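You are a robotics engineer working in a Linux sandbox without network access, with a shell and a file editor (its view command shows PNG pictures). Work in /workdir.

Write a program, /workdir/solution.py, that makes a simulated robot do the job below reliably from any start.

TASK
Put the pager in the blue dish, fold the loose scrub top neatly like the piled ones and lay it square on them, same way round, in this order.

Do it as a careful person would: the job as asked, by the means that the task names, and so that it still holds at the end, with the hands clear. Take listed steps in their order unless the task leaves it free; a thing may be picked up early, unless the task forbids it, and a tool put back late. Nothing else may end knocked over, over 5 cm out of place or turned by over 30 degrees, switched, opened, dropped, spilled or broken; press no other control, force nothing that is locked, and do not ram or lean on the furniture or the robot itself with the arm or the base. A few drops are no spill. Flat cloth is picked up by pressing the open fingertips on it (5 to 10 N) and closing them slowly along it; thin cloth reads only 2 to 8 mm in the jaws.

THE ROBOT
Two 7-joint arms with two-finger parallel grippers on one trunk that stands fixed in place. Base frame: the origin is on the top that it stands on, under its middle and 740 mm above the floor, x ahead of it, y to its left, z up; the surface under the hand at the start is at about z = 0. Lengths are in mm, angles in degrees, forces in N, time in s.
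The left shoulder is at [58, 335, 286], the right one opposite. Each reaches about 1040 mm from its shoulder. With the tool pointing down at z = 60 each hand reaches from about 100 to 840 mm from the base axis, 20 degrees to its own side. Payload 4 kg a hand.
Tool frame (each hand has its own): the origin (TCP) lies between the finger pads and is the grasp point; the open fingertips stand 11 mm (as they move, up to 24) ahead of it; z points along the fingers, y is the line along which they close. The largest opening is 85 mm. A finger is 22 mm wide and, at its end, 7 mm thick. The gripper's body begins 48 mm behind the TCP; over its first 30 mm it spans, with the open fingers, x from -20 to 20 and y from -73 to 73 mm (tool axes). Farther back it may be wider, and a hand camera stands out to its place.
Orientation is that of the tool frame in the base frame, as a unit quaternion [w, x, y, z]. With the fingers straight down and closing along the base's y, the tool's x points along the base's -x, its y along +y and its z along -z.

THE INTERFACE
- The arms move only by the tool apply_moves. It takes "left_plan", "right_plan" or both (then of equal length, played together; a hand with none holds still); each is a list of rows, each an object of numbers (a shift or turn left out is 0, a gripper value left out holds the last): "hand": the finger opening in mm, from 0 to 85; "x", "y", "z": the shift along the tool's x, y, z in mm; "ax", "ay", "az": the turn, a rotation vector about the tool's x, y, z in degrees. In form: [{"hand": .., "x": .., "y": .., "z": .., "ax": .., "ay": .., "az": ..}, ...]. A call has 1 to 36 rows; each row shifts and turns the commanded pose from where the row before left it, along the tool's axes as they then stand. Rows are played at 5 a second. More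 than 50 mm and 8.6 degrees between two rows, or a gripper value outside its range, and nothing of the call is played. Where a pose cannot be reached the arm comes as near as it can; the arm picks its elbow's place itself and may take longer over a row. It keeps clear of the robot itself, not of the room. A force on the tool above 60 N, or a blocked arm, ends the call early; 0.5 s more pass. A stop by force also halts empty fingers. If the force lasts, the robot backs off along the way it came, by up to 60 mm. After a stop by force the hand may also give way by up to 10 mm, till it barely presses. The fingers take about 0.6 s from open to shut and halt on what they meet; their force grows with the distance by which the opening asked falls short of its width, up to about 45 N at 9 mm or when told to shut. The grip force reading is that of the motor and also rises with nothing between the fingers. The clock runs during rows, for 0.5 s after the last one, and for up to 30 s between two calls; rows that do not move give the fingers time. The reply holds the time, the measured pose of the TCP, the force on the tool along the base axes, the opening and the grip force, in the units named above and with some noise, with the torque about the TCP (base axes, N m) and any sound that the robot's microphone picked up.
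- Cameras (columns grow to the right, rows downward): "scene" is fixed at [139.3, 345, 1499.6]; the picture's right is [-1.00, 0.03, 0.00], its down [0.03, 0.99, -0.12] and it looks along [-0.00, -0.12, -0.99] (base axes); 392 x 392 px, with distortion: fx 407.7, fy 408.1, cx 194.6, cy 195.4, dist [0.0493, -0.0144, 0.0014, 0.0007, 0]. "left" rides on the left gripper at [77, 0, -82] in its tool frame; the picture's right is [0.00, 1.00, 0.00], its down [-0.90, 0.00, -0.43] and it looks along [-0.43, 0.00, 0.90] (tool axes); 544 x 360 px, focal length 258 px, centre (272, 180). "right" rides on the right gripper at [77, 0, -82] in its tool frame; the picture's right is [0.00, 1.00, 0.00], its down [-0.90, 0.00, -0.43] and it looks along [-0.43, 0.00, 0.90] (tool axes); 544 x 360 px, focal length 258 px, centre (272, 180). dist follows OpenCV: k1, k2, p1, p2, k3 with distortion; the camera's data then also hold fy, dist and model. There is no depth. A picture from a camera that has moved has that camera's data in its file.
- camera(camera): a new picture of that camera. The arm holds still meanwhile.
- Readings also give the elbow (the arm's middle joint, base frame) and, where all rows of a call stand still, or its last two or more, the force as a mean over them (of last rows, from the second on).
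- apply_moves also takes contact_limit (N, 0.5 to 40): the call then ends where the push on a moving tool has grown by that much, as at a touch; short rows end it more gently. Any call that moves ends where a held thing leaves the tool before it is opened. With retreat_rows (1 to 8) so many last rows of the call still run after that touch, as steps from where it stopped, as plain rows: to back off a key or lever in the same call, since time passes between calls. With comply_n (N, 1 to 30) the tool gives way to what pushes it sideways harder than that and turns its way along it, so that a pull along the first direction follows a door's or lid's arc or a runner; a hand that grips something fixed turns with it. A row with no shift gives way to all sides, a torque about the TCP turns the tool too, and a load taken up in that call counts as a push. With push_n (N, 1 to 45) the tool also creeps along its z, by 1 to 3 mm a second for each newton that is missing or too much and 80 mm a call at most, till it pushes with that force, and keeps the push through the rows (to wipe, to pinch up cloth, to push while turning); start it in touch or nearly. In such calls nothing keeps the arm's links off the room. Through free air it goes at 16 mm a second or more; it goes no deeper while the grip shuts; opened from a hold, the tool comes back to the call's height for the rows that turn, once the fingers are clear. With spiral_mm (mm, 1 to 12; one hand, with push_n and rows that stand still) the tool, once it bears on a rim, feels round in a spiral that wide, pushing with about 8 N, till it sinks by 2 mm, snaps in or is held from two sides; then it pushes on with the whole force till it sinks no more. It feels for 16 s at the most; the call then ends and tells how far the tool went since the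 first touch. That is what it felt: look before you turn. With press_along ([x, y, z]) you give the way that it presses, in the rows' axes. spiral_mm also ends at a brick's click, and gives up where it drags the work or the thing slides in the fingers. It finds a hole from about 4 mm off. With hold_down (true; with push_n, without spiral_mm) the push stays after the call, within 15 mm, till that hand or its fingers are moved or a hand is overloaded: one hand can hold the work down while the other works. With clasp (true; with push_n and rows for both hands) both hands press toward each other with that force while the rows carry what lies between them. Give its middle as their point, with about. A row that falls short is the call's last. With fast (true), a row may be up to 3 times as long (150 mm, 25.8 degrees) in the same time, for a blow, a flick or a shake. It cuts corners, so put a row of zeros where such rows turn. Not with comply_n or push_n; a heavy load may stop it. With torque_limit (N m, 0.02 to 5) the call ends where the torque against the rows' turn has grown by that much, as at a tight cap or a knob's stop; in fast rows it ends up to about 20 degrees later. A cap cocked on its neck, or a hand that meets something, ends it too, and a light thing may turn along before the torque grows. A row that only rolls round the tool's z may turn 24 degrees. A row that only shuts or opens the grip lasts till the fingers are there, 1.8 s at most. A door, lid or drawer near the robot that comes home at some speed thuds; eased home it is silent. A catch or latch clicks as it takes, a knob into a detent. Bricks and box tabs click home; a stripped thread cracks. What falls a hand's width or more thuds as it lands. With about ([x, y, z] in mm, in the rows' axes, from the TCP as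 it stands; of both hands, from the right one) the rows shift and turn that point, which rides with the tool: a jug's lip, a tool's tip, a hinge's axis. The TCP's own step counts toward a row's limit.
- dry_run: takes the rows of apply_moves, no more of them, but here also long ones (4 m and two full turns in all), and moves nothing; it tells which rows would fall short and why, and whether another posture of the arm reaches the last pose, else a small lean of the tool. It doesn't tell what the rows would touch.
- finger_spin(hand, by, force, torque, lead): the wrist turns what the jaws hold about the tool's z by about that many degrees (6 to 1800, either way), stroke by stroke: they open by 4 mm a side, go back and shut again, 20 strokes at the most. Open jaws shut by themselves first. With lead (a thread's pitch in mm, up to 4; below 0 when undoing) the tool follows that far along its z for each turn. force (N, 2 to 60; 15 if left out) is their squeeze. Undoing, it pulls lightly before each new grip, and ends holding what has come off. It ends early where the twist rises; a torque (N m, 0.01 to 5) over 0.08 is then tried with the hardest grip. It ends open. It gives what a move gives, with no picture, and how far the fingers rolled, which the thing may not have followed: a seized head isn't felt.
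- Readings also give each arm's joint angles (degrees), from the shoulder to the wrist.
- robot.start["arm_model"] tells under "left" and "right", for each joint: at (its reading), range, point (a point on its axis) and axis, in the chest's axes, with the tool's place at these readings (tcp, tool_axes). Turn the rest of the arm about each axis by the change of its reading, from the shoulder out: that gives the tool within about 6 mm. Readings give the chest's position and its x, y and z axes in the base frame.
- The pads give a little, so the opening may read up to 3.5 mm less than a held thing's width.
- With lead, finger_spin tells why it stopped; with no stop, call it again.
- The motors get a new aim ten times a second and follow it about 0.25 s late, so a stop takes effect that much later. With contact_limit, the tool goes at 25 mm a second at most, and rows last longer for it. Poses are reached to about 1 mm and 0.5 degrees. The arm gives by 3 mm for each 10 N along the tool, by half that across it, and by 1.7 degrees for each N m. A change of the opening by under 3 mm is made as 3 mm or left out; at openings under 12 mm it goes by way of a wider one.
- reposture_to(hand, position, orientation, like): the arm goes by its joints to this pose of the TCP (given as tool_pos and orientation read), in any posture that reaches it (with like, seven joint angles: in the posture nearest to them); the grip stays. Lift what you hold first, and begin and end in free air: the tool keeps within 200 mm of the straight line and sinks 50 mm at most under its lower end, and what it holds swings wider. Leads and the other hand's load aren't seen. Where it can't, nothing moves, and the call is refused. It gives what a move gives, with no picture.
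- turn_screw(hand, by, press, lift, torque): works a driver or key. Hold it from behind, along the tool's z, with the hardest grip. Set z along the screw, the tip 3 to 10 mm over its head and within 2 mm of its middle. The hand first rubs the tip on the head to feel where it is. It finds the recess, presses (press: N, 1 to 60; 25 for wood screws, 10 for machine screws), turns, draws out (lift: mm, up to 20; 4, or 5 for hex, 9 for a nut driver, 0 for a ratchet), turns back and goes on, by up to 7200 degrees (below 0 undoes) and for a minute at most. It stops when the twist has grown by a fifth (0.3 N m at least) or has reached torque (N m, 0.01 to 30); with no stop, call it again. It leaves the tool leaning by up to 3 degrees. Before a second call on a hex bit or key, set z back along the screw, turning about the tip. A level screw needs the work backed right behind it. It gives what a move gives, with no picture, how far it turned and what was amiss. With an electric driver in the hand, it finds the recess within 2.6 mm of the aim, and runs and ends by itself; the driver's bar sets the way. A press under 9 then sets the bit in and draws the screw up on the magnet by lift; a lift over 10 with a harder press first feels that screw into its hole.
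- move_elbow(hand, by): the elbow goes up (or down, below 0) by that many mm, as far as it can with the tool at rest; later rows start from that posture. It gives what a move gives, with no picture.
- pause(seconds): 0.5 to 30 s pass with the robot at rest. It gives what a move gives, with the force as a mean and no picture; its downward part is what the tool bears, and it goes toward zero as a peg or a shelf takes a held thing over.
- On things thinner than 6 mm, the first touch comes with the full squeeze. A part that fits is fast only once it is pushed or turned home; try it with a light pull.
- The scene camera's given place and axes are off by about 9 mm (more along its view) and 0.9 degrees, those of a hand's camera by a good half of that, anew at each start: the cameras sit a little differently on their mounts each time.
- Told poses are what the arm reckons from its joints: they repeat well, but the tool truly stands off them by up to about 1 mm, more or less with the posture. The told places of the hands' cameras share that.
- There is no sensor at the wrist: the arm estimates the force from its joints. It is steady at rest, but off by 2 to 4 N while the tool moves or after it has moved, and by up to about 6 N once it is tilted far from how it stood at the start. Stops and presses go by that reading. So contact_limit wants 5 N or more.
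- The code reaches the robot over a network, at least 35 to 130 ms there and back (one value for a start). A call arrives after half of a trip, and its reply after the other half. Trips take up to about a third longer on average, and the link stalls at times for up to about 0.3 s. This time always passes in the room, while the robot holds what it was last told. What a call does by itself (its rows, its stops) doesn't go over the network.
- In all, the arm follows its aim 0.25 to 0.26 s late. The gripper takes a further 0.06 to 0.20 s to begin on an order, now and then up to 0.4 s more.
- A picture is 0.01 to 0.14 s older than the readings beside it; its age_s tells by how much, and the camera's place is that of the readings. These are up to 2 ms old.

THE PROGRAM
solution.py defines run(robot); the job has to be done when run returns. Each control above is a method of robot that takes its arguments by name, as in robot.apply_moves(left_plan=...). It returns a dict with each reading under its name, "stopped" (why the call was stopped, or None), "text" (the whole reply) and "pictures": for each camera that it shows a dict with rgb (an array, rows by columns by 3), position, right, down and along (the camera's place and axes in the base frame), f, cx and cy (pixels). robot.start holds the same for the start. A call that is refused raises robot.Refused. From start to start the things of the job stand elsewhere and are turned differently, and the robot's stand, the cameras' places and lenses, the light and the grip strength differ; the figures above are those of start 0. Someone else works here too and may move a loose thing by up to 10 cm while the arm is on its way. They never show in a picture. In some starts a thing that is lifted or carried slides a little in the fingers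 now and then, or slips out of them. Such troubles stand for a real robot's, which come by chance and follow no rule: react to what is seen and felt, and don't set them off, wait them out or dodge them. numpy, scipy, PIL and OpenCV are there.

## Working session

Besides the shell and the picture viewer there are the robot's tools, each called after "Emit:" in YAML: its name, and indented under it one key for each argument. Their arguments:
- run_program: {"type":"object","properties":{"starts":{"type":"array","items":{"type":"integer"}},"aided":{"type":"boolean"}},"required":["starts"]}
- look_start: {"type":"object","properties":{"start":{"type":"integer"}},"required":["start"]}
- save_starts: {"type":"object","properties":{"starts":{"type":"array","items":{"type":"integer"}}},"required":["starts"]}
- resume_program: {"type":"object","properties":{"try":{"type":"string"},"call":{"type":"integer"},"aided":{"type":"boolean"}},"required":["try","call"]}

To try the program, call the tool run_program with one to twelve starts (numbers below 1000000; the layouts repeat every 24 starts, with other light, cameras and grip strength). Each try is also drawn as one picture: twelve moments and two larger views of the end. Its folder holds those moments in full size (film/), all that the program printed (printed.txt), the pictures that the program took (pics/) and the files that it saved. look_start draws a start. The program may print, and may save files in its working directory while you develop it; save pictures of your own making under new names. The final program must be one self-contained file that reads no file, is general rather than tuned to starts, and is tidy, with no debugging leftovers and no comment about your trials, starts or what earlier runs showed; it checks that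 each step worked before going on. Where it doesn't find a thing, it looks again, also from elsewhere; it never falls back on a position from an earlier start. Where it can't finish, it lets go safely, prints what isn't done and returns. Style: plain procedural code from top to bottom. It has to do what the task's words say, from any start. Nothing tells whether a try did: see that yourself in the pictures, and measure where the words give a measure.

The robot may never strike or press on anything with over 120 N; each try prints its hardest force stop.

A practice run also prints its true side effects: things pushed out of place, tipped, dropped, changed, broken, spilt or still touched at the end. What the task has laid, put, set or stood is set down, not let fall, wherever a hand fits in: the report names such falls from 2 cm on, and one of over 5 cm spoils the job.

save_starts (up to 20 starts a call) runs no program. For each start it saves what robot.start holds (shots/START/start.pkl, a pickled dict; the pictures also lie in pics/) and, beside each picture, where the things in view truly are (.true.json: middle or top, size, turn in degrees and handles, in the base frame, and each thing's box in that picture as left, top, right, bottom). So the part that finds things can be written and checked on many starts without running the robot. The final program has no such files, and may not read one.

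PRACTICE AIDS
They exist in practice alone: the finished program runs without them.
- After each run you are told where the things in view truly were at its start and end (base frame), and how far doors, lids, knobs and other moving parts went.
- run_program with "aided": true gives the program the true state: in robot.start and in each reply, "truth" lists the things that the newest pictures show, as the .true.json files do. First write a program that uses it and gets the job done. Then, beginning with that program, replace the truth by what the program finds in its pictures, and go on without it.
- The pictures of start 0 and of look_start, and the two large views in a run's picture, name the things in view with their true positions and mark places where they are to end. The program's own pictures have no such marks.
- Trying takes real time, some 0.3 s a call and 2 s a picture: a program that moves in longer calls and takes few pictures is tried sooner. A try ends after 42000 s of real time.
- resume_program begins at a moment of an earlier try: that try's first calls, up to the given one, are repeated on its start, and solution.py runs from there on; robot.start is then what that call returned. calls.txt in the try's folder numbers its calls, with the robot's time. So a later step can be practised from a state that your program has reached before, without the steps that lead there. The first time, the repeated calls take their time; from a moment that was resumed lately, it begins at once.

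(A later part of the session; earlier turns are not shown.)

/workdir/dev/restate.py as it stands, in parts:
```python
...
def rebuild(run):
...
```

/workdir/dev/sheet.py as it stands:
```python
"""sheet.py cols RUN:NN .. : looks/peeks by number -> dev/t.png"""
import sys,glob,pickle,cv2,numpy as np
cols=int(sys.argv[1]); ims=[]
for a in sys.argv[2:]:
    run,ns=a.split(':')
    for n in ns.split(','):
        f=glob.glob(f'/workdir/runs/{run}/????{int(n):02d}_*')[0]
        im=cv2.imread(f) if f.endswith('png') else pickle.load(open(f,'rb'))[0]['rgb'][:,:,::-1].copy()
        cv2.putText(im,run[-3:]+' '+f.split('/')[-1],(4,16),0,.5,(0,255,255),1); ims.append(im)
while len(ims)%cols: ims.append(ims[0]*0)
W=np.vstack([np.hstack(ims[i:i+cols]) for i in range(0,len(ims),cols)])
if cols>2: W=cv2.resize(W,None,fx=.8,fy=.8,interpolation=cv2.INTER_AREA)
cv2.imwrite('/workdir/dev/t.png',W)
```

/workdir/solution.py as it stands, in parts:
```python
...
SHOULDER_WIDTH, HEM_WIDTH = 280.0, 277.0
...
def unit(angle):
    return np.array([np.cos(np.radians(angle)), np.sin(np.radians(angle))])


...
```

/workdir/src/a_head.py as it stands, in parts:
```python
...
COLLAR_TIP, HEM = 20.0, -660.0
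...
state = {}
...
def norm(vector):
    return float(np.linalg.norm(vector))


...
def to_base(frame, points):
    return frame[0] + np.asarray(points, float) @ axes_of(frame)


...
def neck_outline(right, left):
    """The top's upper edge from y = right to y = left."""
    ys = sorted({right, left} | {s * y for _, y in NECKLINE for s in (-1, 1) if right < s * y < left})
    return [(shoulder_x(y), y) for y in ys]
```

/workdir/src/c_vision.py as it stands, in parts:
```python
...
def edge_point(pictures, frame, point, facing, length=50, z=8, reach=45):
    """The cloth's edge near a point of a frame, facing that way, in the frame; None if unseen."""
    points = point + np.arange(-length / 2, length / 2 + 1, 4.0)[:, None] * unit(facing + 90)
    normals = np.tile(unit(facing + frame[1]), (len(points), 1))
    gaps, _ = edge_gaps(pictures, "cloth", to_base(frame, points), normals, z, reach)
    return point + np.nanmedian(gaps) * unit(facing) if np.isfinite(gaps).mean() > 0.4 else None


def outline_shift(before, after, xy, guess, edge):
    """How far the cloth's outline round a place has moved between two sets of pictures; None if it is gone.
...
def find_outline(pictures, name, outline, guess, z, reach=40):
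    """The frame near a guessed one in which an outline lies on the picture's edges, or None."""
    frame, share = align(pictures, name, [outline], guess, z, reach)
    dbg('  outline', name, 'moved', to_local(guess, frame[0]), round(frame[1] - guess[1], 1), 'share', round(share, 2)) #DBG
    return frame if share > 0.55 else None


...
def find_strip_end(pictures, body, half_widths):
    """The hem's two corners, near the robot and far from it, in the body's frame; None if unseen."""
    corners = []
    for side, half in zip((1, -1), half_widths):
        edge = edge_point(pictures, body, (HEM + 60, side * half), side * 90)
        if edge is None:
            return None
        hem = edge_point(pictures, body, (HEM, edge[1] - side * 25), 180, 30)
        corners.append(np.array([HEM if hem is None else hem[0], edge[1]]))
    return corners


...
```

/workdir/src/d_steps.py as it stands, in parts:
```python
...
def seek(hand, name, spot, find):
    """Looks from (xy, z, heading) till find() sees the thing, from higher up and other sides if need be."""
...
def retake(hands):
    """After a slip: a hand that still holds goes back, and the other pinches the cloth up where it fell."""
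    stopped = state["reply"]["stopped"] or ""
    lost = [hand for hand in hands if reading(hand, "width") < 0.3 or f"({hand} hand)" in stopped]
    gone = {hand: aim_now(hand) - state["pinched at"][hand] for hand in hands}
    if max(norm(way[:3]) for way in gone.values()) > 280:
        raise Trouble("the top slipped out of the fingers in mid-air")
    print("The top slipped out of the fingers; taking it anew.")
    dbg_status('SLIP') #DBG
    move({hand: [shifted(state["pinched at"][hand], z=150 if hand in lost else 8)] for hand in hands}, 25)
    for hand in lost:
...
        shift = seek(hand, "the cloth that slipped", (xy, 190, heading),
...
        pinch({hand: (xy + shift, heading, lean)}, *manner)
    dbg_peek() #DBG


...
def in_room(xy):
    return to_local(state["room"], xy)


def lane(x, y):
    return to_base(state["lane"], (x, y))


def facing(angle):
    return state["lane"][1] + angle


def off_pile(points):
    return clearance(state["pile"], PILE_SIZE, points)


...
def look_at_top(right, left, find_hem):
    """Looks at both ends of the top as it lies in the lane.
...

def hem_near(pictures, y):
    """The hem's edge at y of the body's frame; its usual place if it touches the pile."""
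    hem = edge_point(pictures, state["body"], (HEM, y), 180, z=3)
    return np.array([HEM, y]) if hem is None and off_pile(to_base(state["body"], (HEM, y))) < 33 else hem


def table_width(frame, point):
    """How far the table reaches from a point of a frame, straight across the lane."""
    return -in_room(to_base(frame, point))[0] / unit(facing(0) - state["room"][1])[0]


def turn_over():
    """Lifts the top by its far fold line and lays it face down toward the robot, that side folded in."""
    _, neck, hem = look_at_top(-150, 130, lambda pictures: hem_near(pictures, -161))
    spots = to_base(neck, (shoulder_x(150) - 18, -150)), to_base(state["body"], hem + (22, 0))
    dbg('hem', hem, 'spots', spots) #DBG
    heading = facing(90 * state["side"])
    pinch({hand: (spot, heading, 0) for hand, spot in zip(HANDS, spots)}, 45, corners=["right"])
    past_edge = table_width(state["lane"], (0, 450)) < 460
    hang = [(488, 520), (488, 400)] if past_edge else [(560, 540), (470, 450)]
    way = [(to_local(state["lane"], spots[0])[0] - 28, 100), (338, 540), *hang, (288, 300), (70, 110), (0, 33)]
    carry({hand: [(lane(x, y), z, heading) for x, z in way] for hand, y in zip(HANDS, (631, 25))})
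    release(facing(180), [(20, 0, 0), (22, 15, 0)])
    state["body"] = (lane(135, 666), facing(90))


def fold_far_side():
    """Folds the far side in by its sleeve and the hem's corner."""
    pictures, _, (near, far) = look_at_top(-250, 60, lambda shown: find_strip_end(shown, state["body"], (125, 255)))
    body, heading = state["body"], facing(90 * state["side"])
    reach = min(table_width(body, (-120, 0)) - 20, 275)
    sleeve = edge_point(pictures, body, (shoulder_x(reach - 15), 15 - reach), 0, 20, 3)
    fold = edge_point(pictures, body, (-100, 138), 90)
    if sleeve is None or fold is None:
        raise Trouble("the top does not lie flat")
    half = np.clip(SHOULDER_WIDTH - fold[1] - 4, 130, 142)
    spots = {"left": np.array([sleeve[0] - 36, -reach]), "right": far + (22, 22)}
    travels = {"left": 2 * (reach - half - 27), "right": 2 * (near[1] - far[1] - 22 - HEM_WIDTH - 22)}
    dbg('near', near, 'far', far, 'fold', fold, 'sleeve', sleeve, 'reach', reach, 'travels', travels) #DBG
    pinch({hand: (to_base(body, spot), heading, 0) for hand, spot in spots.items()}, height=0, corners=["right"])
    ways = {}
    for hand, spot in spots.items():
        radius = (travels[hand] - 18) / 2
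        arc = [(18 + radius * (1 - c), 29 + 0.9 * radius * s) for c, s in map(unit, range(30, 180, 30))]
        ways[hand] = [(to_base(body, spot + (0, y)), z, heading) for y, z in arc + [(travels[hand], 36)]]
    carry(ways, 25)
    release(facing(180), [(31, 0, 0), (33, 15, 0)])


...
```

```bash
cd /workdir; for s in 208 214; do echo "#### $s"; sed -n '/== 4/,$p' runs/084_start$s/log.txt | grep -v "mount\|SHORT\|STOPPED\|lane\|near 1\|untwist\|  ->\|TRUE\|outline" | cut -c1-150; ls runs/084_start$s | grep -E "^look" | tail -n +10 | sed 's/.pkl//;s/look//' | tr '\n' ' '; done; grep -A8 "== 1" runs/084_start208/log.txt | cut -c1-150 | head -20
```

```text
#### 208
== 4 turning it over calls 55 t=122/661
neck [371.6 145.8] 3.1
hem [-656.5 -161. ] spots ([516.9  92.9] [ 431.4 -506. ])
  pinch t=141/732  |l [518, 92, 26] w3.2 F[0, 0, 7] j3=-24 |r [433, -507, 27] w3.6 F[0, 0, 7] j3=-1
  INJECT left 5
  SLIP t=144/770 STOP |l [496, 104, 164] w0.0 F[0, -1, 1] j3=-30 |r [402, -494, 164] w3.6 F[-2, 1, 0] j3=-1
  shift [-8.  2.] guess [-7.1  4.1] match 0.63
  pinch t=152/866  |l [508, 94, 26] w4.0 F[0, -1, 8] j3=-24 |r [434, -507, 35] w3.6 F[-1, 0, 2] j3=-1
  carried t=163/993  |l [210, 148, 35] w4.0 F[4, -1, 3] j3=-20 |r [120, -456, 32] w3.2 F[2, 0, 1] j3=6
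== 5 folding its far side calls 75 t=167/1025
neck [317.1 163.1] 3.1
near [-656.5  129.5] far [-668.5 -242.5] fold [-100.   127.5] sleeve [ -56.8 -260. ] reach 275 travels {left: 212, right: 102}
  pinch t=176/1087  |l [576, 28, 27] w2.5 F[1, -1, 7] j3=-24 |r [436, -509, 26] w2.5 F[-1, -1, 8] j3=-4
  carried t=179/1129  |l [363, 62, 33] w2.5 F[3, 0, 3] j3=-22 |r [332, -494, 35] w2.5 F[1, -1, 3] j3=-4
== 6 folding it across calls 84 t=183/1166
neck [317.6 164.1] 2.9
strip ([-665.5  117.5] [-665.5 -164.5]) ([-150.   123.5] [-150.  -151.5]) ([ -40.  -141.5] [ -70.  -143.5] [-100.  -149.5] [-130.  -151.5])
shoulders [[  -4.5  131.5]
 [   3.5 -141.5]]
  pinch t=197/1290  |l [196, 154, 29] w6.5 F[0, -1, 8] j3=-22 |r [448, 124, 28] w6.8 F[-1, -1, 8] j3=-39
  carried t=205/1386  |l [351, -54, 136] w4.0 F[2, 0, -2] j3=-16 |r [563, -194, 135] w3.2 F[-2, -2, 0] j3=-41
mid-arc ([-70. 137.] [ -70. -159.]) [24.5  0. ] [-411.3  237.7] -169.1
  carried t=208/1436  |l [216, -237, 38] w4.0 F[0, 0, 2] j3=-15 |r [424, -382, 38] w3.2 F[0, 0, 2] j3=-35
== 7 turning the packet calls 99 t=212/1473
turn 172
  slid t=221/1526  |l [640, -43, 25] w60.5 F[0, -1, 4] j3=1 |r [470, -168, 28] w60.5 F[-1, -1, 2] j3=-50
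== 8 laying it on the pile calls 103 t=222/1538
   CORNERS ((-164 -150 9) (185 -162 7) (186 117 1) (-144 138 8)) neck (201 -22) H ((125 48) (117 -67)) 0.31
  packet L 382 W 285 289 [[  -6.5  144.5]
 [   9.5 -130.5]]
packet ([ 365.7 -230.1] -143.4) length 361.6 near [[ -14.5  146.5]
 [   5.5 -133.5]]
inside 30
  pinch t=248/1629  |l [399, -94, 31] w9.7 F[-1, -2, 6] j3=11 |r [516, -248, 33] w11.9 F[-3, -1, 8] j3=2
  leaned 55 t=255/1767  |l [392, -77, 29] w9.4 F[4, 2, 4] j3=10 |r [516, -248, 33] w11.9 F[-2, -1, 7] j3=2
   CORNERS ((-169 -141 11) (109 -153 6) (116 123 1) (-142 147 9)) neck (138 -15) H ((93 44) (79 -57)) 0.26
  INJECT left 4
  SLIP t=258/1826 STOP |l [392, -78, 144] w0.0 F[3, 1, -2] j3=10 |r [516, -248, 150] w11.5 F[-1, -1, 0] j3=10
   CORNERS ((-124 -119 11) (223 -70 2) (220 8 2) (-86 170 8)) neck (160 55) H ((92 43) (136 -21)) 0.24
  shift [ 14. -20.] guess [-0.3 -0. ] match 0.93
  pinch t=268/2034  |l [413, -114, 32] w13.0 F[-1, -3, 10] j3=-2 |r [516, -248, 43] w11.5 F[-2, -1, 9] j3=2
  leaned 55 t=275/2169  |l [409, -97, 28] w11.5 F[4, 3, 9] j3=11 |r [516, -248, 43] w11.5 F[-2, -1, 9] j3=2
   CORNERS ((-130 -114 13) (151 -95 12) (115 125 5) (-87 172 8)) neck (164 31) H ((91 42) (110 -26)) 0.22
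  carried t=278/2232  |l [396, -80, 412] w11.2 F[2, 0, -3] j3=-32 |r [518, -246, 422] w11.2 F[-1, 1, 0] j3=13
  carried t=280/2267  |l [584, -158, 448] w11.2 F[3, 3, -1] j3=-23 |r [726, -304, 452] w11.2 F[-2, 1, 0] j3=12
  carried t=284/2323  |l [746, -237, 268] w11.2 F[2, 1, -2] j3=-17 |r [906, -360, 270] w11.2 F[0, 1, 1] j3=8
  carried t=287/2382  |l [641, -421, 149] w11.2 F[3, 2, -2] j3=-9 |r [807, -546, 160] w11.2 F[-1, 0, 1] j3=8
  drawn t=293/2520  |l [611, -454, 80] w85.7 F[6, 5, 0] j3=-4 |r [785, -580, 78] w85.3 F[3, 2, 6] j3=2
  slid t=310/2601  |l [376, -19, 297] w85.3 F[1, 0, 3] j3=-8 |r [592, -506, 87] w0.0 F[2, 2, 5] j3=7
  slid t=318/2666  |l [376, -19, 297] w85.3 F[1, 0, 3] j3=-8 |r [765, -632, 86] w0.0 F[2, 2, 4] j3=8
== 9 checking that it lies square calls 154 t=320/2679
   CORNERS ((-179 125 65) (-140 -170 63) (155 -103 62) (154 122 60)) neck (109 13) H ((73 54) (90 -32)) 0.27
  not seen: the lettering
  not seen: the lettering
  not seen: the lettering
09_1_r 10_2_r 11_3_l 12_3_r 13_4_l 14_4_r 15_4_l 18_5_l 19_5_r 20_6_l 21_6_r 24_6_l 25_6_r 26_8_r 27_8_r 28_8_l 29_8_l 30_8_r 33_8_l 38_81_r 39_81_r 40_9_r 41_9_r 42_9_r #### 214
== 4 turning it over calls 42 t=103/644
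neck [384.  545.5] -2.9
hem [-649.5 -161. ] spots ([532.6 502.8] [555.9 -79.1])
  pinch t=118/778  |l [532, 505, 26] w5.1 F[0, -1, 8] j3=2 |r [556, -76, 26] w6.2 F[0, 0, 8] j3=18
  INJECT left 4
  SLIP t=121/816 STOP |l [503, 525, 129] w0.0 F[0, 0, 0] j3=3 |r [512, -81, 130] w3.1 F[-1, 0, 0] j3=22
  shift [-10.   0.] guess [-10.4   7. ] match 0.97
  pinch t=133/973  |l [523, 504, 27] w6.2 F[-2, 1, 8] j3=2 |r [556, -76, 35] w3.5 F[-1, -1, 2] j3=18
  carried t=144/1101  |l [157, 524, 34] w3.5 F[2, -1, 1] j3=4 |r [166, -88, 35] w3.1 F[1, 1, 1] j3=8
== 5 folding its far side calls 61 t=147/1128
neck [258.  561.7] 0.4
near [-666.5  122.5] far [-664.5 -248.5] fold [-100.   133.5] sleeve [ -65.3 -260. ] reach 275 travels {left: 212, right: 100}
  pinch t=160/1234  |l [536, 466, 27] w2.3 F[-1, 0, 8] j3=-6 |r [497, -77, 26] w5.9 F[-2, 0, 8] j3=24
  INJECT left 4
  SLIP t=163/1263 STOP |l [484, 464, 85] w0.0 F[0, -1, 1] j3=-7 |r [464, -78, 51] w3.1 F[0, 0, -1] j3=25
  shift [-18.  -6.] guess [-18.1  -0.8] match 0.98
  pinch t=176/1392  |l [517, 459, 27] w7.0 F[0, -1, 6] j3=-7 |r [497, -77, 34] w3.1 F[-2, -1, 1] j3=23
  carried t=179/1429  |l [321, 461, 34] w6.6 F[1, 0, 3] j3=-5 |r [396, -78, 36] w3.1 F[-1, 0, 2] j3=22
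== 6 folding it across calls 79 t=182/1466
neck [281.5 559.1] 0.9
strip ([-664.   128.5] [-663.5 -148.5]) ([-150.   136.5] [-150.  -130.5]) ([ -40.  -126.5] [ -70.  -126.5] [-100.  -127.5] [-130.  -129.5])
  pinch t=199/1594  |l [436, -90, 27] w6.2 F[0, 0, 8] j3=-38 |r [174, -92, 28] w8.2 F[-1, 1, 8] j3=2
  INJECT right 5
  SLIP t=203/1632 STOP |l [432, -43, 163] w5.5 F[0, 0, -2] j3=-46 |r [171, -52, 159] w0.0 F[-1, -1, 0] j3=34
  shift [64. -2.] guess [-0.2 13.5] match 0.89
  pinch t=215/1775  |l [437, -90, 35] w5.5 F[-1, 0, 1] j3=-37 |r [235, -94, 27] w6.6 F[0, 1, 8] j3=3
  carried t=220/1836  |l [428, 29, 291] w5.5 F[1, 0, 0] j3=-51 |r [168, 14, 284] w6.2 F[1, -1, 0] j3=32
mid-arc [276.  282.7] ([-110.   141.5] [-110.  -129.5]) axis 92.49 96.11
  carried t=223/1869  |l [405, 189, 42] w5.5 F[0, -1, 1] j3=-37 |r [144, 155, 42] w6.2 F[-1, -2, 2] j3=22
== 7 turning the packet calls 103 t=227/1915
turn 19
  slid t=236/1987  |l [407, 119, 30] w59.7 F[0, 1, 4] j3=-37 |r [203, 49, 26] w60.8 F[-1, -2, 4] j3=22
== 8 laying it on the pile calls 107 t=237/1998
   CORNERS ((157 -154 3) (195 106 13) (-132 156 9) (-175 -109 11)) neck (184 -36) H ((136 -93) (143 41)) 0.29
  packet L 368 W 285 270 [[  -1.5  133.5]
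 [   7.5 -135.5]]
packet ([497.4 161.6] 22) length 348.9 near [[  -1.5  136.5]
 [   4.5 -132.5]]
inside 7.883
  pinch t=266/2108  |l [391, 219, 31] w10.9 F[2, -1, 8] j3=-2 |r [458, 50, 33] w9.4 F[1, 2, 9] j3=29
   CORNERS ((90 -142 26) (136 111 24) (-132 156 9) (-176 -108 11)) neck (111 -27) H ((92 -94) (110 54)) 0.24
  carried t=270/2172  |l [261, 170, 421] w9.8 F[1, 0, -1] j3=-5 |r [331, -4, 420] w8.6 F[-1, 1, 0] j3=40
  carried t=272/2208  |l [413, -14, 454] w9.8 F[1, -2, -1] j3=-6 |r [449, -196, 455] w8.6 F[-1, 0, 0] j3=50
  carried t=276/2268  |l [535, -197, 282] w9.4 F[1, -1, 0] j3=-7 |r [539, -384, 282] w8.6 F[-1, 1, 0] j3=51
  carried t=278/2314  |l [308, -203, 109] w9.8 F[1, -2, 0] j3=-8 |r [309, -387, 109] w9.0 F[2, 0, 3] j3=49
== 9 checking that it lies square calls 128 t=284/2384
   CORNERS ((-171 131 74) (-142 -144 91) (180 -111 55) (158 123 71)) neck (169 7) H ((139 73) (135 -63)) 0.28
lettering [34.5  6.3] 11.01 overhang [17.6  7. ]
09_4_l 10_4_r 11_4_l 14_5_l 15_5_r 16_5_l 19_6_l 20_6_r 23_6_r 26_6_l 27_6_r 28_8_r 29_8_r 30_8_l 31_8_l 32_8_r 35_9_r 36_91_r 37_91_r == 1 putting the pager in the dish calls 6 t=10/11
   untwist right [ 471. -477.  150.  -33.    0.    0.] (19.1 38 60.9 103.6 -38 61.2 23.2)
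   -> (-33.8 29.4 -20.3 101.4 12.7 51.8 -24.8)
  mount right [-7.1  0.8 -6.  -0.2]
  pager [ 470. -477.] 148 0.86
   STOPPED stopped in row 4 (right hand): the held thing left the tool; the commanded pose is now the
   SHORT right 568 170.3 [318. 113.  68. 139.   0.   0.] (-25.2 37 -17.1 107.2 16.8 37.9 -33.3)
   STOPPED stopped in row 1 (right hand): the force on the tool changed by as much as was asked; the 
  mount right [-7.3  1.5 -5.8 -0.9]
```

```bash
cd /workdir; python3 dev/sheet.py 3 084_start212:14,16,17,29,34,36 084_start213:14,17,18 084_start208:28,33,40 084_start214:23,30,35
```

```text
(no output)
```

View /workdir/dev/t.png

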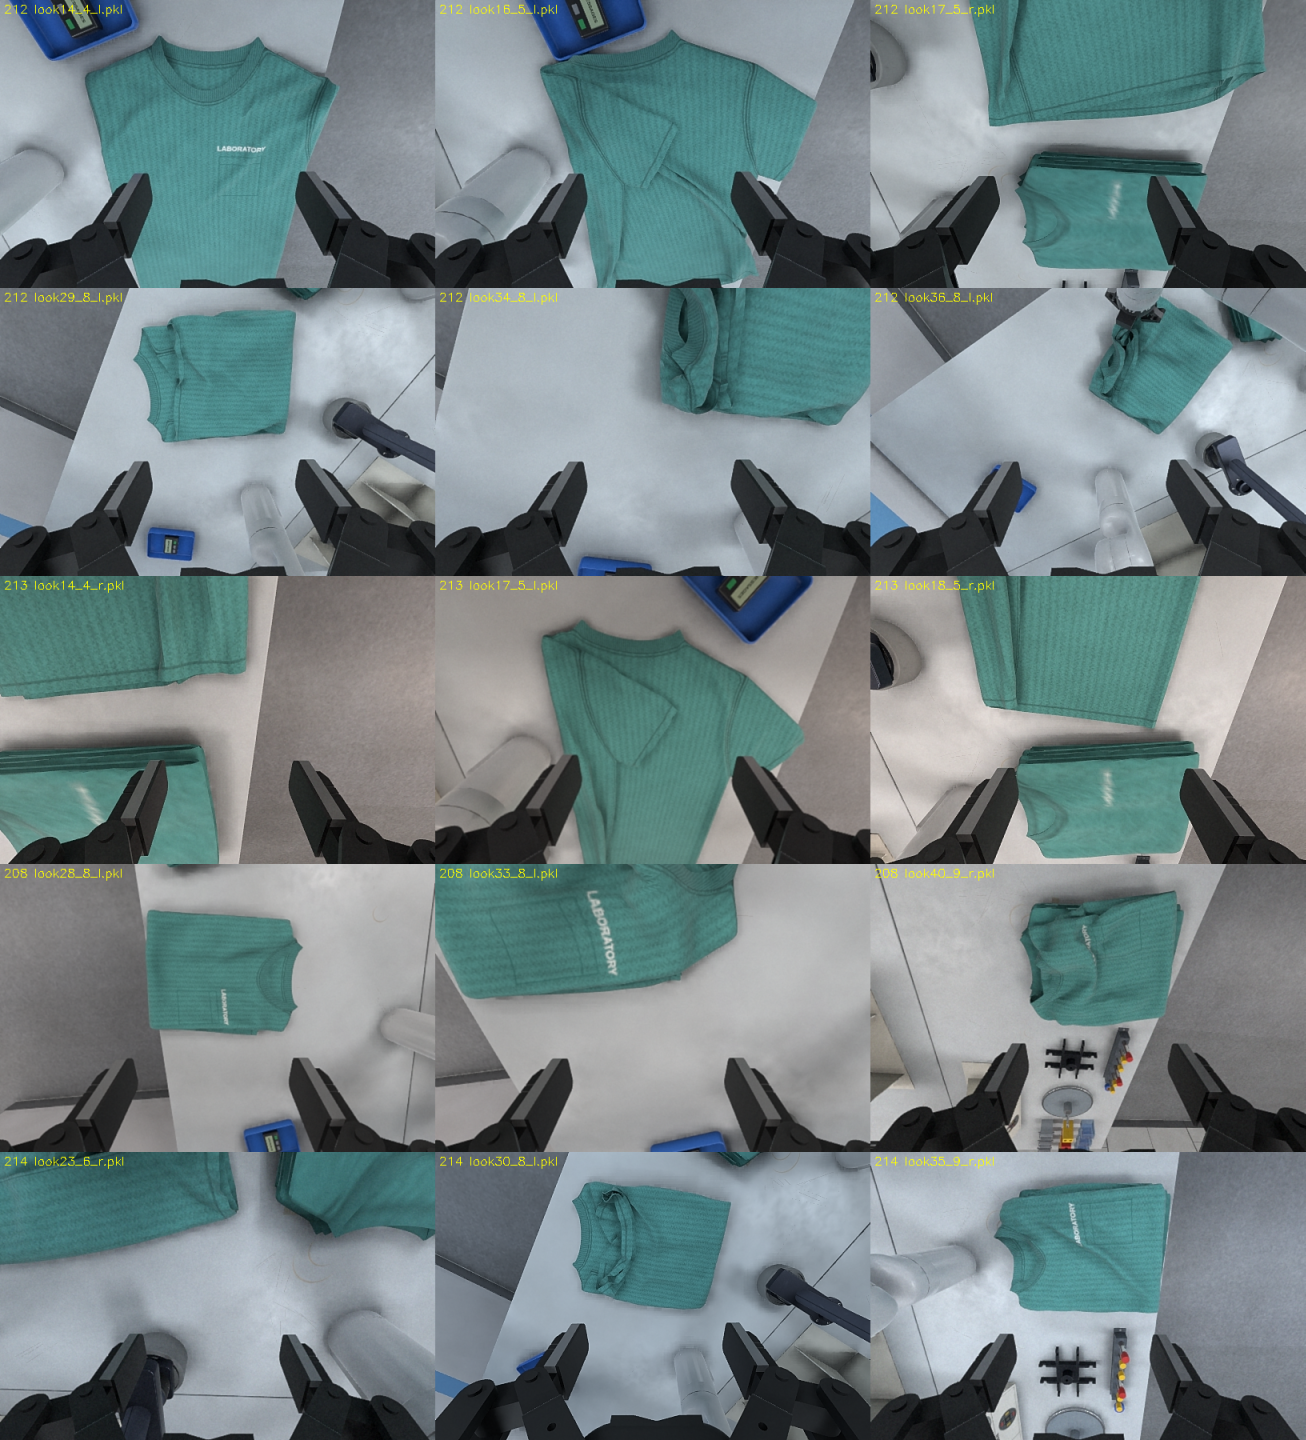

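```bash
cd /workdir; for d in runs/0[2-8]*; do [ -f $d/log.txt ] && grep -A2 "^hem .*spots" $d/log.txt | grep "pinch t" | head -1 | sed "s|^|${d#runs/} |" | sed -E 's/t=[0-9/]+//; s/F\[[^]]*\] j3=-?[0-9]+//g'; done | tail -40; head -5 runs/077_start313/log.txt | cut -c1-200; for r in $(ls runs | grep -E '^0(68|69|70|75|81)_'); do echo -n "$r "; done
```

```text
022_start25   pinch   |l [557, 483, 28] w7.1 F[2, 0, 9] |r [564, -100, 27] w2.7 F[2, 0, 6]
022_start70   pinch   |l [562, 476, 26] w6.3 F[-1, 0, 8] |r [564, -109, 26] w5.6 F[-2, 1, 8]
023_start28   pinch   |l [548, 514, 26] w4.8 F[-2, 1, 7] |r [555, -71, 26] w5.3 F[-2, -1, 8]
026_start29   pinch   |l [554, 493, 26] w5.9 F[0, 0, 7] |r [560, -104, 27] w6.3 F[0, 0, 7]
026_start72   pinch   |l [549, 516, 26] w3.5 F[1, 2, 6] |r [563, -81, 27] w2.8 F[-2, 0, 8]
028_start49   pinch   |l [558, 498, 26] w6.4 F[-3, -3, 7] |r [568, -94, 27] w6.9 F[1, 0, 7]
028_start54   pinch   |l [548, 489, 26] w3.6 F[0, 1, 8] |r [554, -105, 27] w4.1 F[2, 1, 7]
039_start82   pinch   |l [543, 498, 27] w2.4  |r [545, -94, 26] w3.2 
039_start92   pinch   |l [550, 514, 26] w3.6  |r [562, -81, 27] w3.1 
046_start64   pinch   |l [530, 87, 26] w3.6  |r [444, -504, 27] w5.2 
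046_start82   pinch   |l [544, 526, 26] w3.6  |r [562, -74, 27] w3.2 
056_start29   pinch   |l [554, 503, 26] w5.6  |r [562, -97, 27] w7.3 
056_start51   pinch   |l [521, 71, 26] w3.6  |r [449, -515, 26] w6.5 
062_start87   pinch   |l [546, 77, 27] w5.2  |r [428, -511, 27] w6.1 
062_start88   pinch   |l [523, 92, 26] w5.9  |r [437, -498, 26] w4.3 
083_start208   pinch   |l [519, 90, 26] w3.2  |r [436, -504, 27] w4.0 
083_start213   pinch   |l [526, 538, 26] w3.2  |r [561, -43, 26] w3.6 
083_start214   pinch   |l [532, 500, 27] w7.4  |r [558, -79, 27] w6.2 
084_start208   pinch   |l [518, 92, 26] w3.2  |r [433, -507, 27] w3.6 
084_start212   pinch   |l [552, 536, 26] w3.2  |r [596, -60, 27] w1.9 
084_start213   pinch   |l [522, 530, 26] w3.2  |r [553, -56, 26] w3.2 
084_start214   pinch   |l [532, 505, 26] w5.1  |r [556, -76, 26] w6.2 
== 4 x calls 0 t=107/552
  resumed t=107/552  |l [541, 512, 26] w8.1 F[0, 2, 7] j3=-6 |r [560, -82, 27] w6.5 F[0, 2, 8] j3=9
   TRUE H- (270 -129 2) H+ (617 -110 -25) T+ (529 437 2) T- (359 402 1) neck (402 548 2) top 25
  lifted t=110/583  |l [540, 512, 83] w4.3 F[2, 0, 1] j3=-7 |r [560, -83, 82] w2.4 F[-1, 0, -1] j3=10
   TRUE H- (270 -127 2) H+ (613 -109 -5) T+ (530 436 3) T- (368 398 1) neck (417 544 2) top 72
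068_start300 068_start301 069_start302 069_start303 070_start304 070_start305 070_start306 070_start307 070_start308 070_start309 075_start310 075_start311 075_start312 075_start313 081_start314 081_start315 081_start316 081_start317 
```

```bash
cd /workdir; cat > dev/hemspot.py <<'E'
import sys; runs=sys.argv[1:]; sys.argv=['x']
exec(open('/workdir/dev/restate.py').read())
def dbg(*a): pass
for run in runs:
    P=rebuild(run); os.chdir('/tmp')
    pairs=[(a[2],b[2]) for a,b in zip(P,P[1:]) if a[1]=='left' and b[1]=='right' and abs(a[3][0][2]-280)<12 and abs(b[3][0][2]-280)<12 and norm(a[3][0]-b[3][0])>420]
    if not pairs: continue
    far=453
    while far > 350 and (min(off_pile(lane(far - 5, y)) for y in (25, 125)) < 40 or in_room(lane(far, 605))[0] > 20): far -= 5
    pics=list(pairs[0]); neck=find_outline(pics[:1],"cloth",neck_outline(-150,130),(lane(far-212,665),facing(90)),4); b=(neck[0],facing(90))
    print(run,state['side'],'far',far,'lane %.0f'%state['lane'][1],'neck turn %.1f'%(neck[1]-b[1]),'hem spot from table edge %.0f'%-in_room(to_base(b,(HEM+22,-161)))[0], 'shoulder spot %.0f'%-in_room(to_base(neck,(-40,-152)))[0])
E
python3 dev/hemspot.py $(ls runs | grep -E '^0(58|59|68|69|70|75|81)_') 2>&1 | tail -30
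```

```text
058_start200 1 far 453 lane 2 neck turn -0.4 hem spot from table edge 35 shoulder spot 61
058_start201 1 far 453 lane 0 neck turn 0.2 hem spot from table edge 47 shoulder spot 58
059_start202 1 far 453 lane 1 neck turn 2.4 hem spot from table edge 41 shoulder spot 63
059_start203 1 far 453 lane 1 neck turn -2.3 hem spot from table edge 33 shoulder spot 54
068_start300 1 far 453 lane 0 neck turn -0.4 hem spot from table edge 41 shoulder spot 53
068_start301 1 far 453 lane 1 neck turn -0.1 hem spot from table edge 42 shoulder spot 62
069_start302 1 far 453 lane 0 neck turn 0.1 hem spot from table edge 48 shoulder spot 61
069_start303 -1 far 398 lane -14 neck turn -0.3 hem spot from table edge 520 shoulder spot 19
070_start304 -1 far 388 lane -9 neck turn 2.9 hem spot from table edge 482 shoulder spot -3
070_start305 1 far 453 lane 2 neck turn 0.7 hem spot from table edge 40 shoulder spot 69
070_start306 1 far 453 lane 0 neck turn 2.9 hem spot from table edge 64 shoulder spot 73
070_start307 -1 far 408 lane -3 neck turn 1.2 hem spot from table edge 459 shoulder spot 18
070_start308 1 far 453 lane 2 neck turn 0.3 hem spot from table edge 48 shoulder spot 80
070_start309 1 far 453 lane 2 neck turn -2.2 hem spot from table edge 35 shoulder spot 66
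075_start310 1 far 453 lane 1 neck turn -3.1 hem spot from table edge 46 shoulder spot 66
075_start311 1 far 453 lane 1 neck turn -0.8 hem spot from table edge 29 shoulder spot 47
075_start312 1 far 453 lane 0 neck turn -0.8 hem spot from table edge 37 shoulder spot 48
075_start313 1 far 453 lane 1 neck turn 1.1 hem spot from table edge 43 shoulder spot 58
081_start314 1 far 453 lane 1 neck turn 0.7 hem spot from table edge 43 shoulder spot 64
081_start315 -1 far 388 lane -9 neck turn 1.7 hem spot from table edge 514 shoulder spot 31
081_start316 1 far 453 lane 1 neck turn 0.6 hem spot from table edge 42 shoulder spot 68
```

```bash
cd /workdir; python3 - <<'E'
p='src/d_steps.py'; s=open(p).read()
s=s.replace('''        shift = seek(hand, "the cloth that slipped", (xy, 190, heading),
                     lambda pictures: outline_shift(before, pictures, xy, 0.35 * gone[hand][:2], edge))
''','''        drawn_along = gone[hand][:2] * (0.35 if len(hands) == 1 else 0.1)
        shift = seek(hand, "the cloth that slipped", (xy, 190, heading),
                     lambda pictures: outline_shift(before, pictures, xy, drawn_along, edge))
''')
s=s.replace('''def hem_near(pictures, y):
    """The hem's edge at y of the body's frame; its usual place if it touches the pile."""
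    hem = edge_point(pictures, state["body"], (HEM, y), 180, z=3)
    return np.array([HEM, y]) if hem is None and off_pile(to_base(state["body"], (HEM, y))) < 33 else hem


def table_width(frame, point):
    """How far the table reaches from a point of a frame, straight across the lane."""
    return -in_room(to_base(frame, point))[0] / unit(facing(0) - state["room"][1])[0]
''','''def table_width(frame, point):
    """How far the table reaches from a point of a frame, straight across the lane."""
    return -in_room(to_base(frame, point))[0] / unit(facing(0) - state["room"][1])[0]


def hem_at_fold(pictures):
    """The hem's edge where it is to be folded, in the body's frame; its usual place if it touches the pile."""
    usual = np.array([HEM, -min(161, table_width(state["body"], (HEM + 22, 0)) - 30)])
    hem = edge_point(pictures, state["body"], usual, 180, z=3)
    return usual if hem is None and off_pile(to_base(state["body"], usual)) < 33 else hem
''')
s=s.replace('look_at_top(-150, 130, lambda pictures: hem_near(pictures, -161))','look_at_top(-150, 130, hem_at_fold)')
s=s.replace('"right": 2 * (near[1] - far[1] - 22 - HEM_WIDTH - 22)}','"right": max(18, 2 * (near[1] - far[1] - 22 - HEM_WIDTH - 22))}')
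open(p,'w').write(s)
p='src/c_vision.py'; s=open(p).read()
s=s.replace('edge = edge_point(pictures, body, (HEM + 60, side * half), side * 90)','edge = edge_point(pictures, body, (HEM + 60, side * half), side * 90, reach=90)')
open(p,'w').write(s)
E
dev/build.sh; python3 dev/mock.py 2>&1 | tail -1; python3 dev/mock.py B 15 2>&1 | tail -1; dev/build.sh final; awk 'length>120{print FILENAME": "FNR}' solution.py; grep -c "dbg\|DBG" solution.py; cp solution.py dev/final_v6.py; rm -rf dev/src_v6 dev/src_v6draft; cp -r src dev/src_v6; diff dev/final_v5.py solution.py | grep -c '^[<>]'; sed -n '/carrying cloth/,/--- places/p' solution.py
```

```text
1377 solution.py
The pager is in the dish and the folded top lies on the pile.
The pager is in the dish and the folded top lies on the pile.
1269 solution.py
0
163
# ---------------------------------------------------------------- carrying cloth

def retake(hands):
    """After a slip: a hand that still holds goes back, and the other pinches the cloth up where it fell."""
    stopped = state["reply"]["stopped"] or ""
    lost = [hand for hand in hands if reading(hand, "width") < 0.3 or f"({hand} hand)" in stopped]
    gone = {hand: aim_now(hand) - state["pinched at"][hand] for hand in hands}
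    if max(norm(way[:3]) for way in gone.values()) > 280:
        raise Trouble("the top slipped out of the fingers in mid-air")
    print("The top slipped out of the fingers; taking it anew.")
    move({hand: [shifted(state["pinched at"][hand], z=150 if hand in lost else 8)] for hand in hands}, 25)
    for hand in lost:
        (xy, heading, lean), manner, edge, before = state["pinches"][hand]
        drawn_along = gone[hand][:2] * (0.35 if len(hands) == 1 else 0.1)
        shift = seek(hand, "the cloth that slipped", (xy, 190, heading),
                     lambda pictures: outline_shift(before, pictures, xy, drawn_along, edge))
        pinch({hand: (xy + shift, heading, lean)}, *manner)


def carry(ways, step=35):
    """Carries pinched cloth through {hand: [(xy, z, heading), ...]}, and takes it anew if it slips."""
    for tries_left in (2, 1, 0):
        with contextlib.suppress(Slip):
            move({hand: [aim(hand, *point) for point in way] for hand, way in ways.items()}, step)
            if all(reading(hand, "width") >= 0.3 for hand in ways):
                return
        if tries_left:
            retake(ways)
    raise Trouble("the top would not stay in the fingers")


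# ---------------------------------------------------------------- places
```

Emit:
run_program:
  starts: [318,319,320,321]

```text
start 318: the program ran to its end; ended at 248 s after 99 calls; force stops 0; side effects: none; picture: runs/085_start318/film.png
truly, at the start (base frame, mm): pager middle [127.0, -61.0, 10.0], turned 81.0 degrees; dish top [180.0, 608.0, 4.0], turned 120.0 degrees; teal scrub top middle [301.0, 279.0, 7.0], its own corners (two of the hem, then the upper outer ends) [[549.0, 418.0, 2.0], [353.0, -38.0, 2.0], [370.0, -26.0, 5.0], [251.0, 339.0, 9.0]], the middle of its top edge [485.0, 340.0, 6.0], 49% lying open; blue dish middle [180.0, 608.0, 13.0], turned 120.0 degrees
truly, at the end (base frame, mm): pager middle [179.0, 610.0, 14.0], turned -59.0 degrees; dish top [180.0, 608.0, 4.0], turned 120.0 degrees; teal scrub top middle [365.0, -335.0, 70.0], its own corners (two of the hem, then the upper outer ends) [[223.0, -391.0, 66.0], [218.0, -281.0, 64.0], [307.0, -373.0, 75.0], [273.0, -421.0, 68.0]], the middle of its top edge [186.0, -342.0, 61.0], 29% lying open; folded teal scrub top middle [358.0, -327.0, 49.0], turned 92.0 degrees; folded teal scrub top middle [349.0, -325.0, 29.0], turned 93.0 degrees; folded teal scrub top middle [343.0, -328.0, 9.0], turned 90.0 degrees
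The pager is in the dish and the folded top lies on the pile.

start 319: the program ran to its end; ended at 236 s after 98 calls; force stops 0; side effects: none; picture: runs/085_start319/film.png
truly, at the start (base frame, mm): pager middle [163.0, -39.0, 10.0], turned 100.0 degrees; dish top [388.0, 634.0, 4.0], turned 120.0 degrees; teal scrub top middle [324.0, 268.0, 7.0], its own corners (two of the hem, then the upper outer ends) [[580.0, 392.0, 2.0], [357.0, -51.0, 2.0], [374.0, -40.0, 5.0], [278.0, 331.0, 9.0]], the middle of its top edge [512.0, 319.0, 6.0], 48% lying open; blue dish middle [388.0, 634.0, 13.0], turned 120.0 degrees; folded teal scrub top middle [365.0, -313.0, 49.0], turned 94.0 degrees; folded teal scrub top middle [356.0, -314.0, 29.0], turned 95.0 degrees; folded teal scrub top middle [351.0, -318.0, 9.0], turned 93.0 degrees
truly, at the end (base frame, mm): pager middle [387.0, 635.0, 14.0], turned -59.0 degrees; dish top [388.0, 634.0, 4.0], turned 120.0 degrees; teal scrub top middle [377.0, -312.0, 70.0], its own corners (two of the hem, then the upper outer ends) [[247.0, -426.0, 69.0], [229.0, -250.0, 69.0], [320.0, -359.0, 76.0], [310.0, -407.0, 67.0]], the middle of its top edge [201.0, -332.0, 61.0], 29% lying open; folded teal scrub top middle [365.0, -313.0, 49.0], turned 94.0 degrees; folded teal scrub top middle [356.0, -314.0, 29.0], turned 95.0 degrees; folded teal scrub top middle [351.0, -318.0, 9.0], turned 93.0 degrees
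The pager is in the dish and the folded top lies on the pile.

start 320: the program ran to its end; ended at 242 s after 103 calls; force stops 0; side effects: none; picture: runs/085_start320/film.png
truly, at the start (base frame, mm): pager middle [64.0, -101.0, 10.0], turned -114.0 degrees; dish top [273.0, 624.0, 4.0], turned 103.0 degrees; teal scrub top middle [283.0, 264.0, 7.0], its own corners (two of the hem, then the upper outer ends) [[532.0, 400.0, 2.0], [331.0, -53.0, 2.0], [347.0, -42.0, 5.0], [233.0, 325.0, 9.0]], the middle of its top edge [467.0, 324.0, 6.0], 49% lying open; blue dish middle [273.0, 624.0, 13.0], turned 103.0 degrees; folded teal scrub top middle [398.0, -302.0, 49.0], turned 90.0 degrees; folded teal scrub top middle [388.0, -298.0, 29.0], turned 91.0 degrees; folded teal scrub top middle [381.0, -301.0, 9.0], turned 89.0 degrees
truly, at the end (base frame, mm): pager middle [275.0, 625.0, 14.0], turned 103.0 degrees; dish top [273.0, 624.0, 4.0], turned 103.0 degrees; teal scrub top middle [412.0, -300.0, 70.0], its own corners (two of the hem, then the upper outer ends) [[270.0, -359.0, 64.0], [261.0, -232.0, 65.0], [351.0, -348.0, 77.0], [325.0, -407.0, 68.0]], the middle of its top edge [241.0, -296.0, 61.0], 28% lying open; folded teal scrub top middle [398.0, -302.0, 49.0], turned 90.0 degrees; folded teal scrub top middle [388.0, -298.0, 29.0], turned 91.0 degrees; folded teal scrub top middle [381.0, -301.0, 9.0], turned 89.0 degrees
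The pager is in the dish and the folded top lies on the pile.

start 321: the program ran to its end; ended at 252 s after 102 calls; force stops 0; side effects: none; picture: runs/085_start321/film.png
truly, at the start (base frame, mm): pager middle [273.0, -113.0, 10.0], turned 124.0 degrees; dish top [184.0, 637.0, 4.0], turned 99.0 degrees; teal scrub top middle [342.0, 270.0, 7.0], its own corners (two of the hem, then the upper outer ends) [[595.0, 397.0, 2.0], [379.0, -48.0, 2.0], [396.0, -38.0, 5.0], [294.0, 332.0, 9.0]], the middle of its top edge [528.0, 323.0, 6.0], 48% lying open; folded teal scrub top middle [371.0, -333.0, 49.0], turned 95.0 degrees; folded teal scrub top middle [362.0, -336.0, 29.0], turned 96.0 degrees; blue dish middle [184.0, 637.0, 13.0], turned 99.0 degrees; folded teal scrub top middle [356.0, -339.0, 9.0], turned 93.0 degrees
truly, at the end (base frame, mm): pager middle [184.0, 641.0, 14.0], turned -81.0 degrees; dish top [184.0, 637.0, 4.0], turned 99.0 degrees; teal scrub top middle [383.0, -333.0, 70.0], its own corners (two of the hem, then the upper outer ends) [[255.0, -420.0, 71.0], [235.0, -297.0, 70.0], [344.0, -377.0, 77.0], [306.0, -423.0, 71.0]], the middle of its top edge [210.0, -366.0, 61.0], 29% lying open; folded teal scrub top middle [371.0, -334.0, 49.0], turned 95.0 degrees; folded teal scrub top middle [356.0, -339.0, 9.0], turned 93.0 degrees; long red sample tube middle [497.0, -545.0, 59.0], turned 90.0 degrees
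The pager is in the dish and the folded top lies on the pile.
```

```bash
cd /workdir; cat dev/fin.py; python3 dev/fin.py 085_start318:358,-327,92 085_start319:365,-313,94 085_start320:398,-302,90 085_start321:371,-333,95
```

```text
"""fin.py RUN:x,y,yaw .. -> dev/t.png: last picture of a final-build run in the TRUE frame of the pile's top piece.
The camera's error is taken out with the picture of the bare pile from the same viewpoint."""
exec(open('/workdir/dev/off.py').read())
ims=[]
for arg in sys.argv[1:]:
    run,t=arg.split(':'); x,y,yaw=map(float,t.split(','))
    F=sorted(glob.glob(f'/workdir/runs/{run}/pics/*_right.png')); R=[raw(f) for f in F]
    E=[e for e in (mount_error(p,tool_of(p),85.2) for p in R[1:5]) if e is not None]; e=np.median(E,0)
    prep=lambda p: prepare(p,tool_of(p),85.2,e)
    last=R[-1]; d=[norm(p['position']-last['position'])+300*norm(p['right']-last['right']) for p in R[:-1]]
    near=[i for i in range(len(d)) if d[i]<40]
    true=(np.array([x,y]),yaw+90)
    seen=None
    for i in near[::-1]:
        seen=find_pile([prep(R[i])],true[0],420,49)
        if seen is not None: break
    off=to_local(true,seen[0]); 
    if abs(wrap(seen[1]-true[1]))>90: true=(true[0],true[1]+180); off=-off
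    frame=(to_base(seen,(-2.5,0)),true[1])          # box middle of the outline
    p=prep(last); z=float(os.environ.get('Z',68)); res=1.0
    X,Y=np.meshgrid(np.arange(230,-230,-res),np.arange(185,-185,-res),indexing='ij')
    cells=to_base(frame,np.stack([X,Y],-1))
    px=project(p,np.concatenate([cells,np.full(X.shape+(1,),z)],-1)).astype('f4')
    im=cv2.remap(p['rgb'],px[...,0],px[...,1],cv2.INTER_CUBIC).astype('f4'); im=np.clip(im*140/np.median(p['rgb'][...,1][p['cloth']>.5]),0,255).astype('u1')[...,::-1].copy()
    def box(pic,z):
        b=to_local(frame,patches([pic],'cloth',frame[0],400,z,1.0)[0]['border'])
        side=lambda s,a,c:np.median(b[(s*b[:,1]>100)&(b[:,0]>a)&(b[:,0]<c),1])
        return f"x {b[:,0].min():.0f}..{b[:,0].max():.0f} y {b[:,1].min():.0f}..{b[:,1].max():.0f} | fold {np.median(b[(b[:,0]<-140)&(abs(b[:,1])<110),0]):.0f} left {side(1,-160,-100):.0f}/{side(1,60,120):.0f} right {side(-1,-160,-100):.0f}/{side(-1,60,120):.0f} | L {np.ptp(b[:,0]):.0f} W {np.ptp(b[:,1]):.0f}"
    print(run,'seen-true',off,'%.1f'%wrap(seen[1]-true[1])); print('   pile',box(prep(R[i]),49)); print('   end ',box(p,z))
    pts=np.array([[(185-b)/res,(230-a-2.5)/res] for a,b in PILE_OUTLINE]).astype('i4'); cv2.polylines(im,[pts],False,(0,0,255),1)
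    cv2.putText(im,run,(4,14),0,.5,(0,255,255),1); ims.append(im)
cv2.imwrite('/workdir/dev/t.png',cv2.resize(np.hstack(ims),None,fx=1.4 if len(ims)<3 else 1,fy=1.4 if len(ims)<3 else 1,interpolation=cv2.INTER_CUBIC))
085_start318 seen-true [ 3.4 -3. ] 0.3
   pile x -178..177 y -140..141 | fold -177 left 136/140 right -138/-139 | L 355 W 281
   end  x -174..186 y -145..158 | fold -172 left 157/148 right -137/-144 | L 360 W 303
085_start319 seen-true [-2.8 -6. ] 0.9
   pile x -178..178 y -141..142 | fold -177 left 135/141 right -140/-138 | L 356 W 283
   end  x -181..183 y -158..152 | fold -172 left 137/149 right -157/-143 | L 364 W 310
085_start320 seen-true [ 1.8 -4.8] 0.8
   pile x -178..177 y -140..141 | fold -177 left 134/141 right -140/-138 | L 355 W 281
   end  x -182..184 y -151..140 | fold -179 left 135/140 right -149/-145 | L 366 W 291
085_start321 seen-true [-0.4 -6.3] 0.6
   pile x -178..177 y -140..141 | fold -177 left 134/140 right -139/-138 | L 355 W 281
   end  x -179..184 y -157..144 | fold -177 left 138/142 right -155/-137 | L 363 W 302
```

View /workdir/dev/t.png

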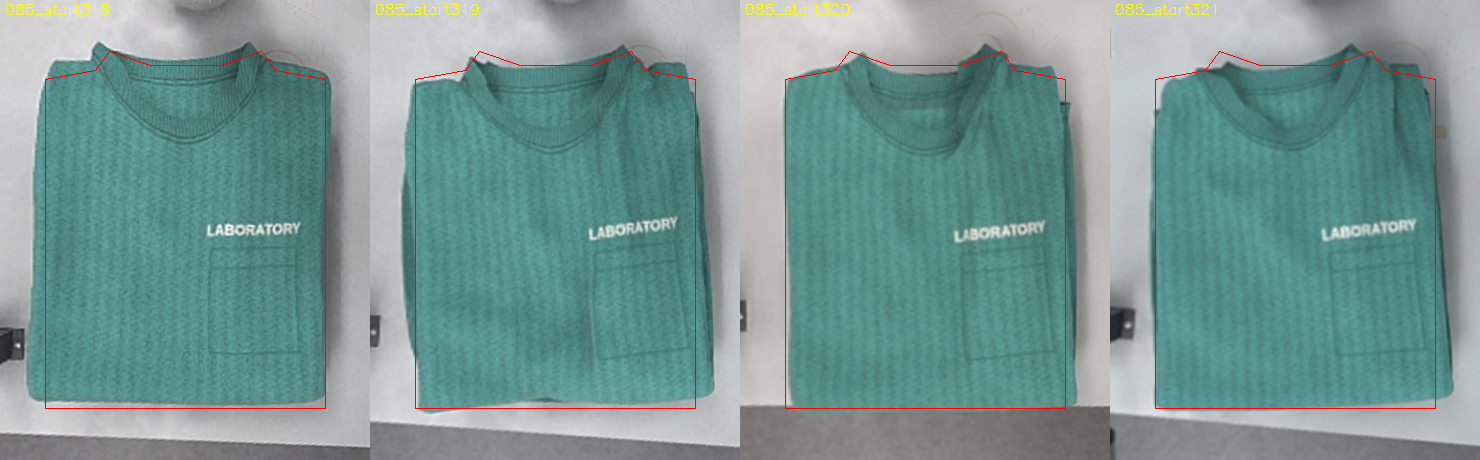

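```bash
cd /workdir; cmp solution.py dev/final_v6.py && echo same
```

```text
same
```

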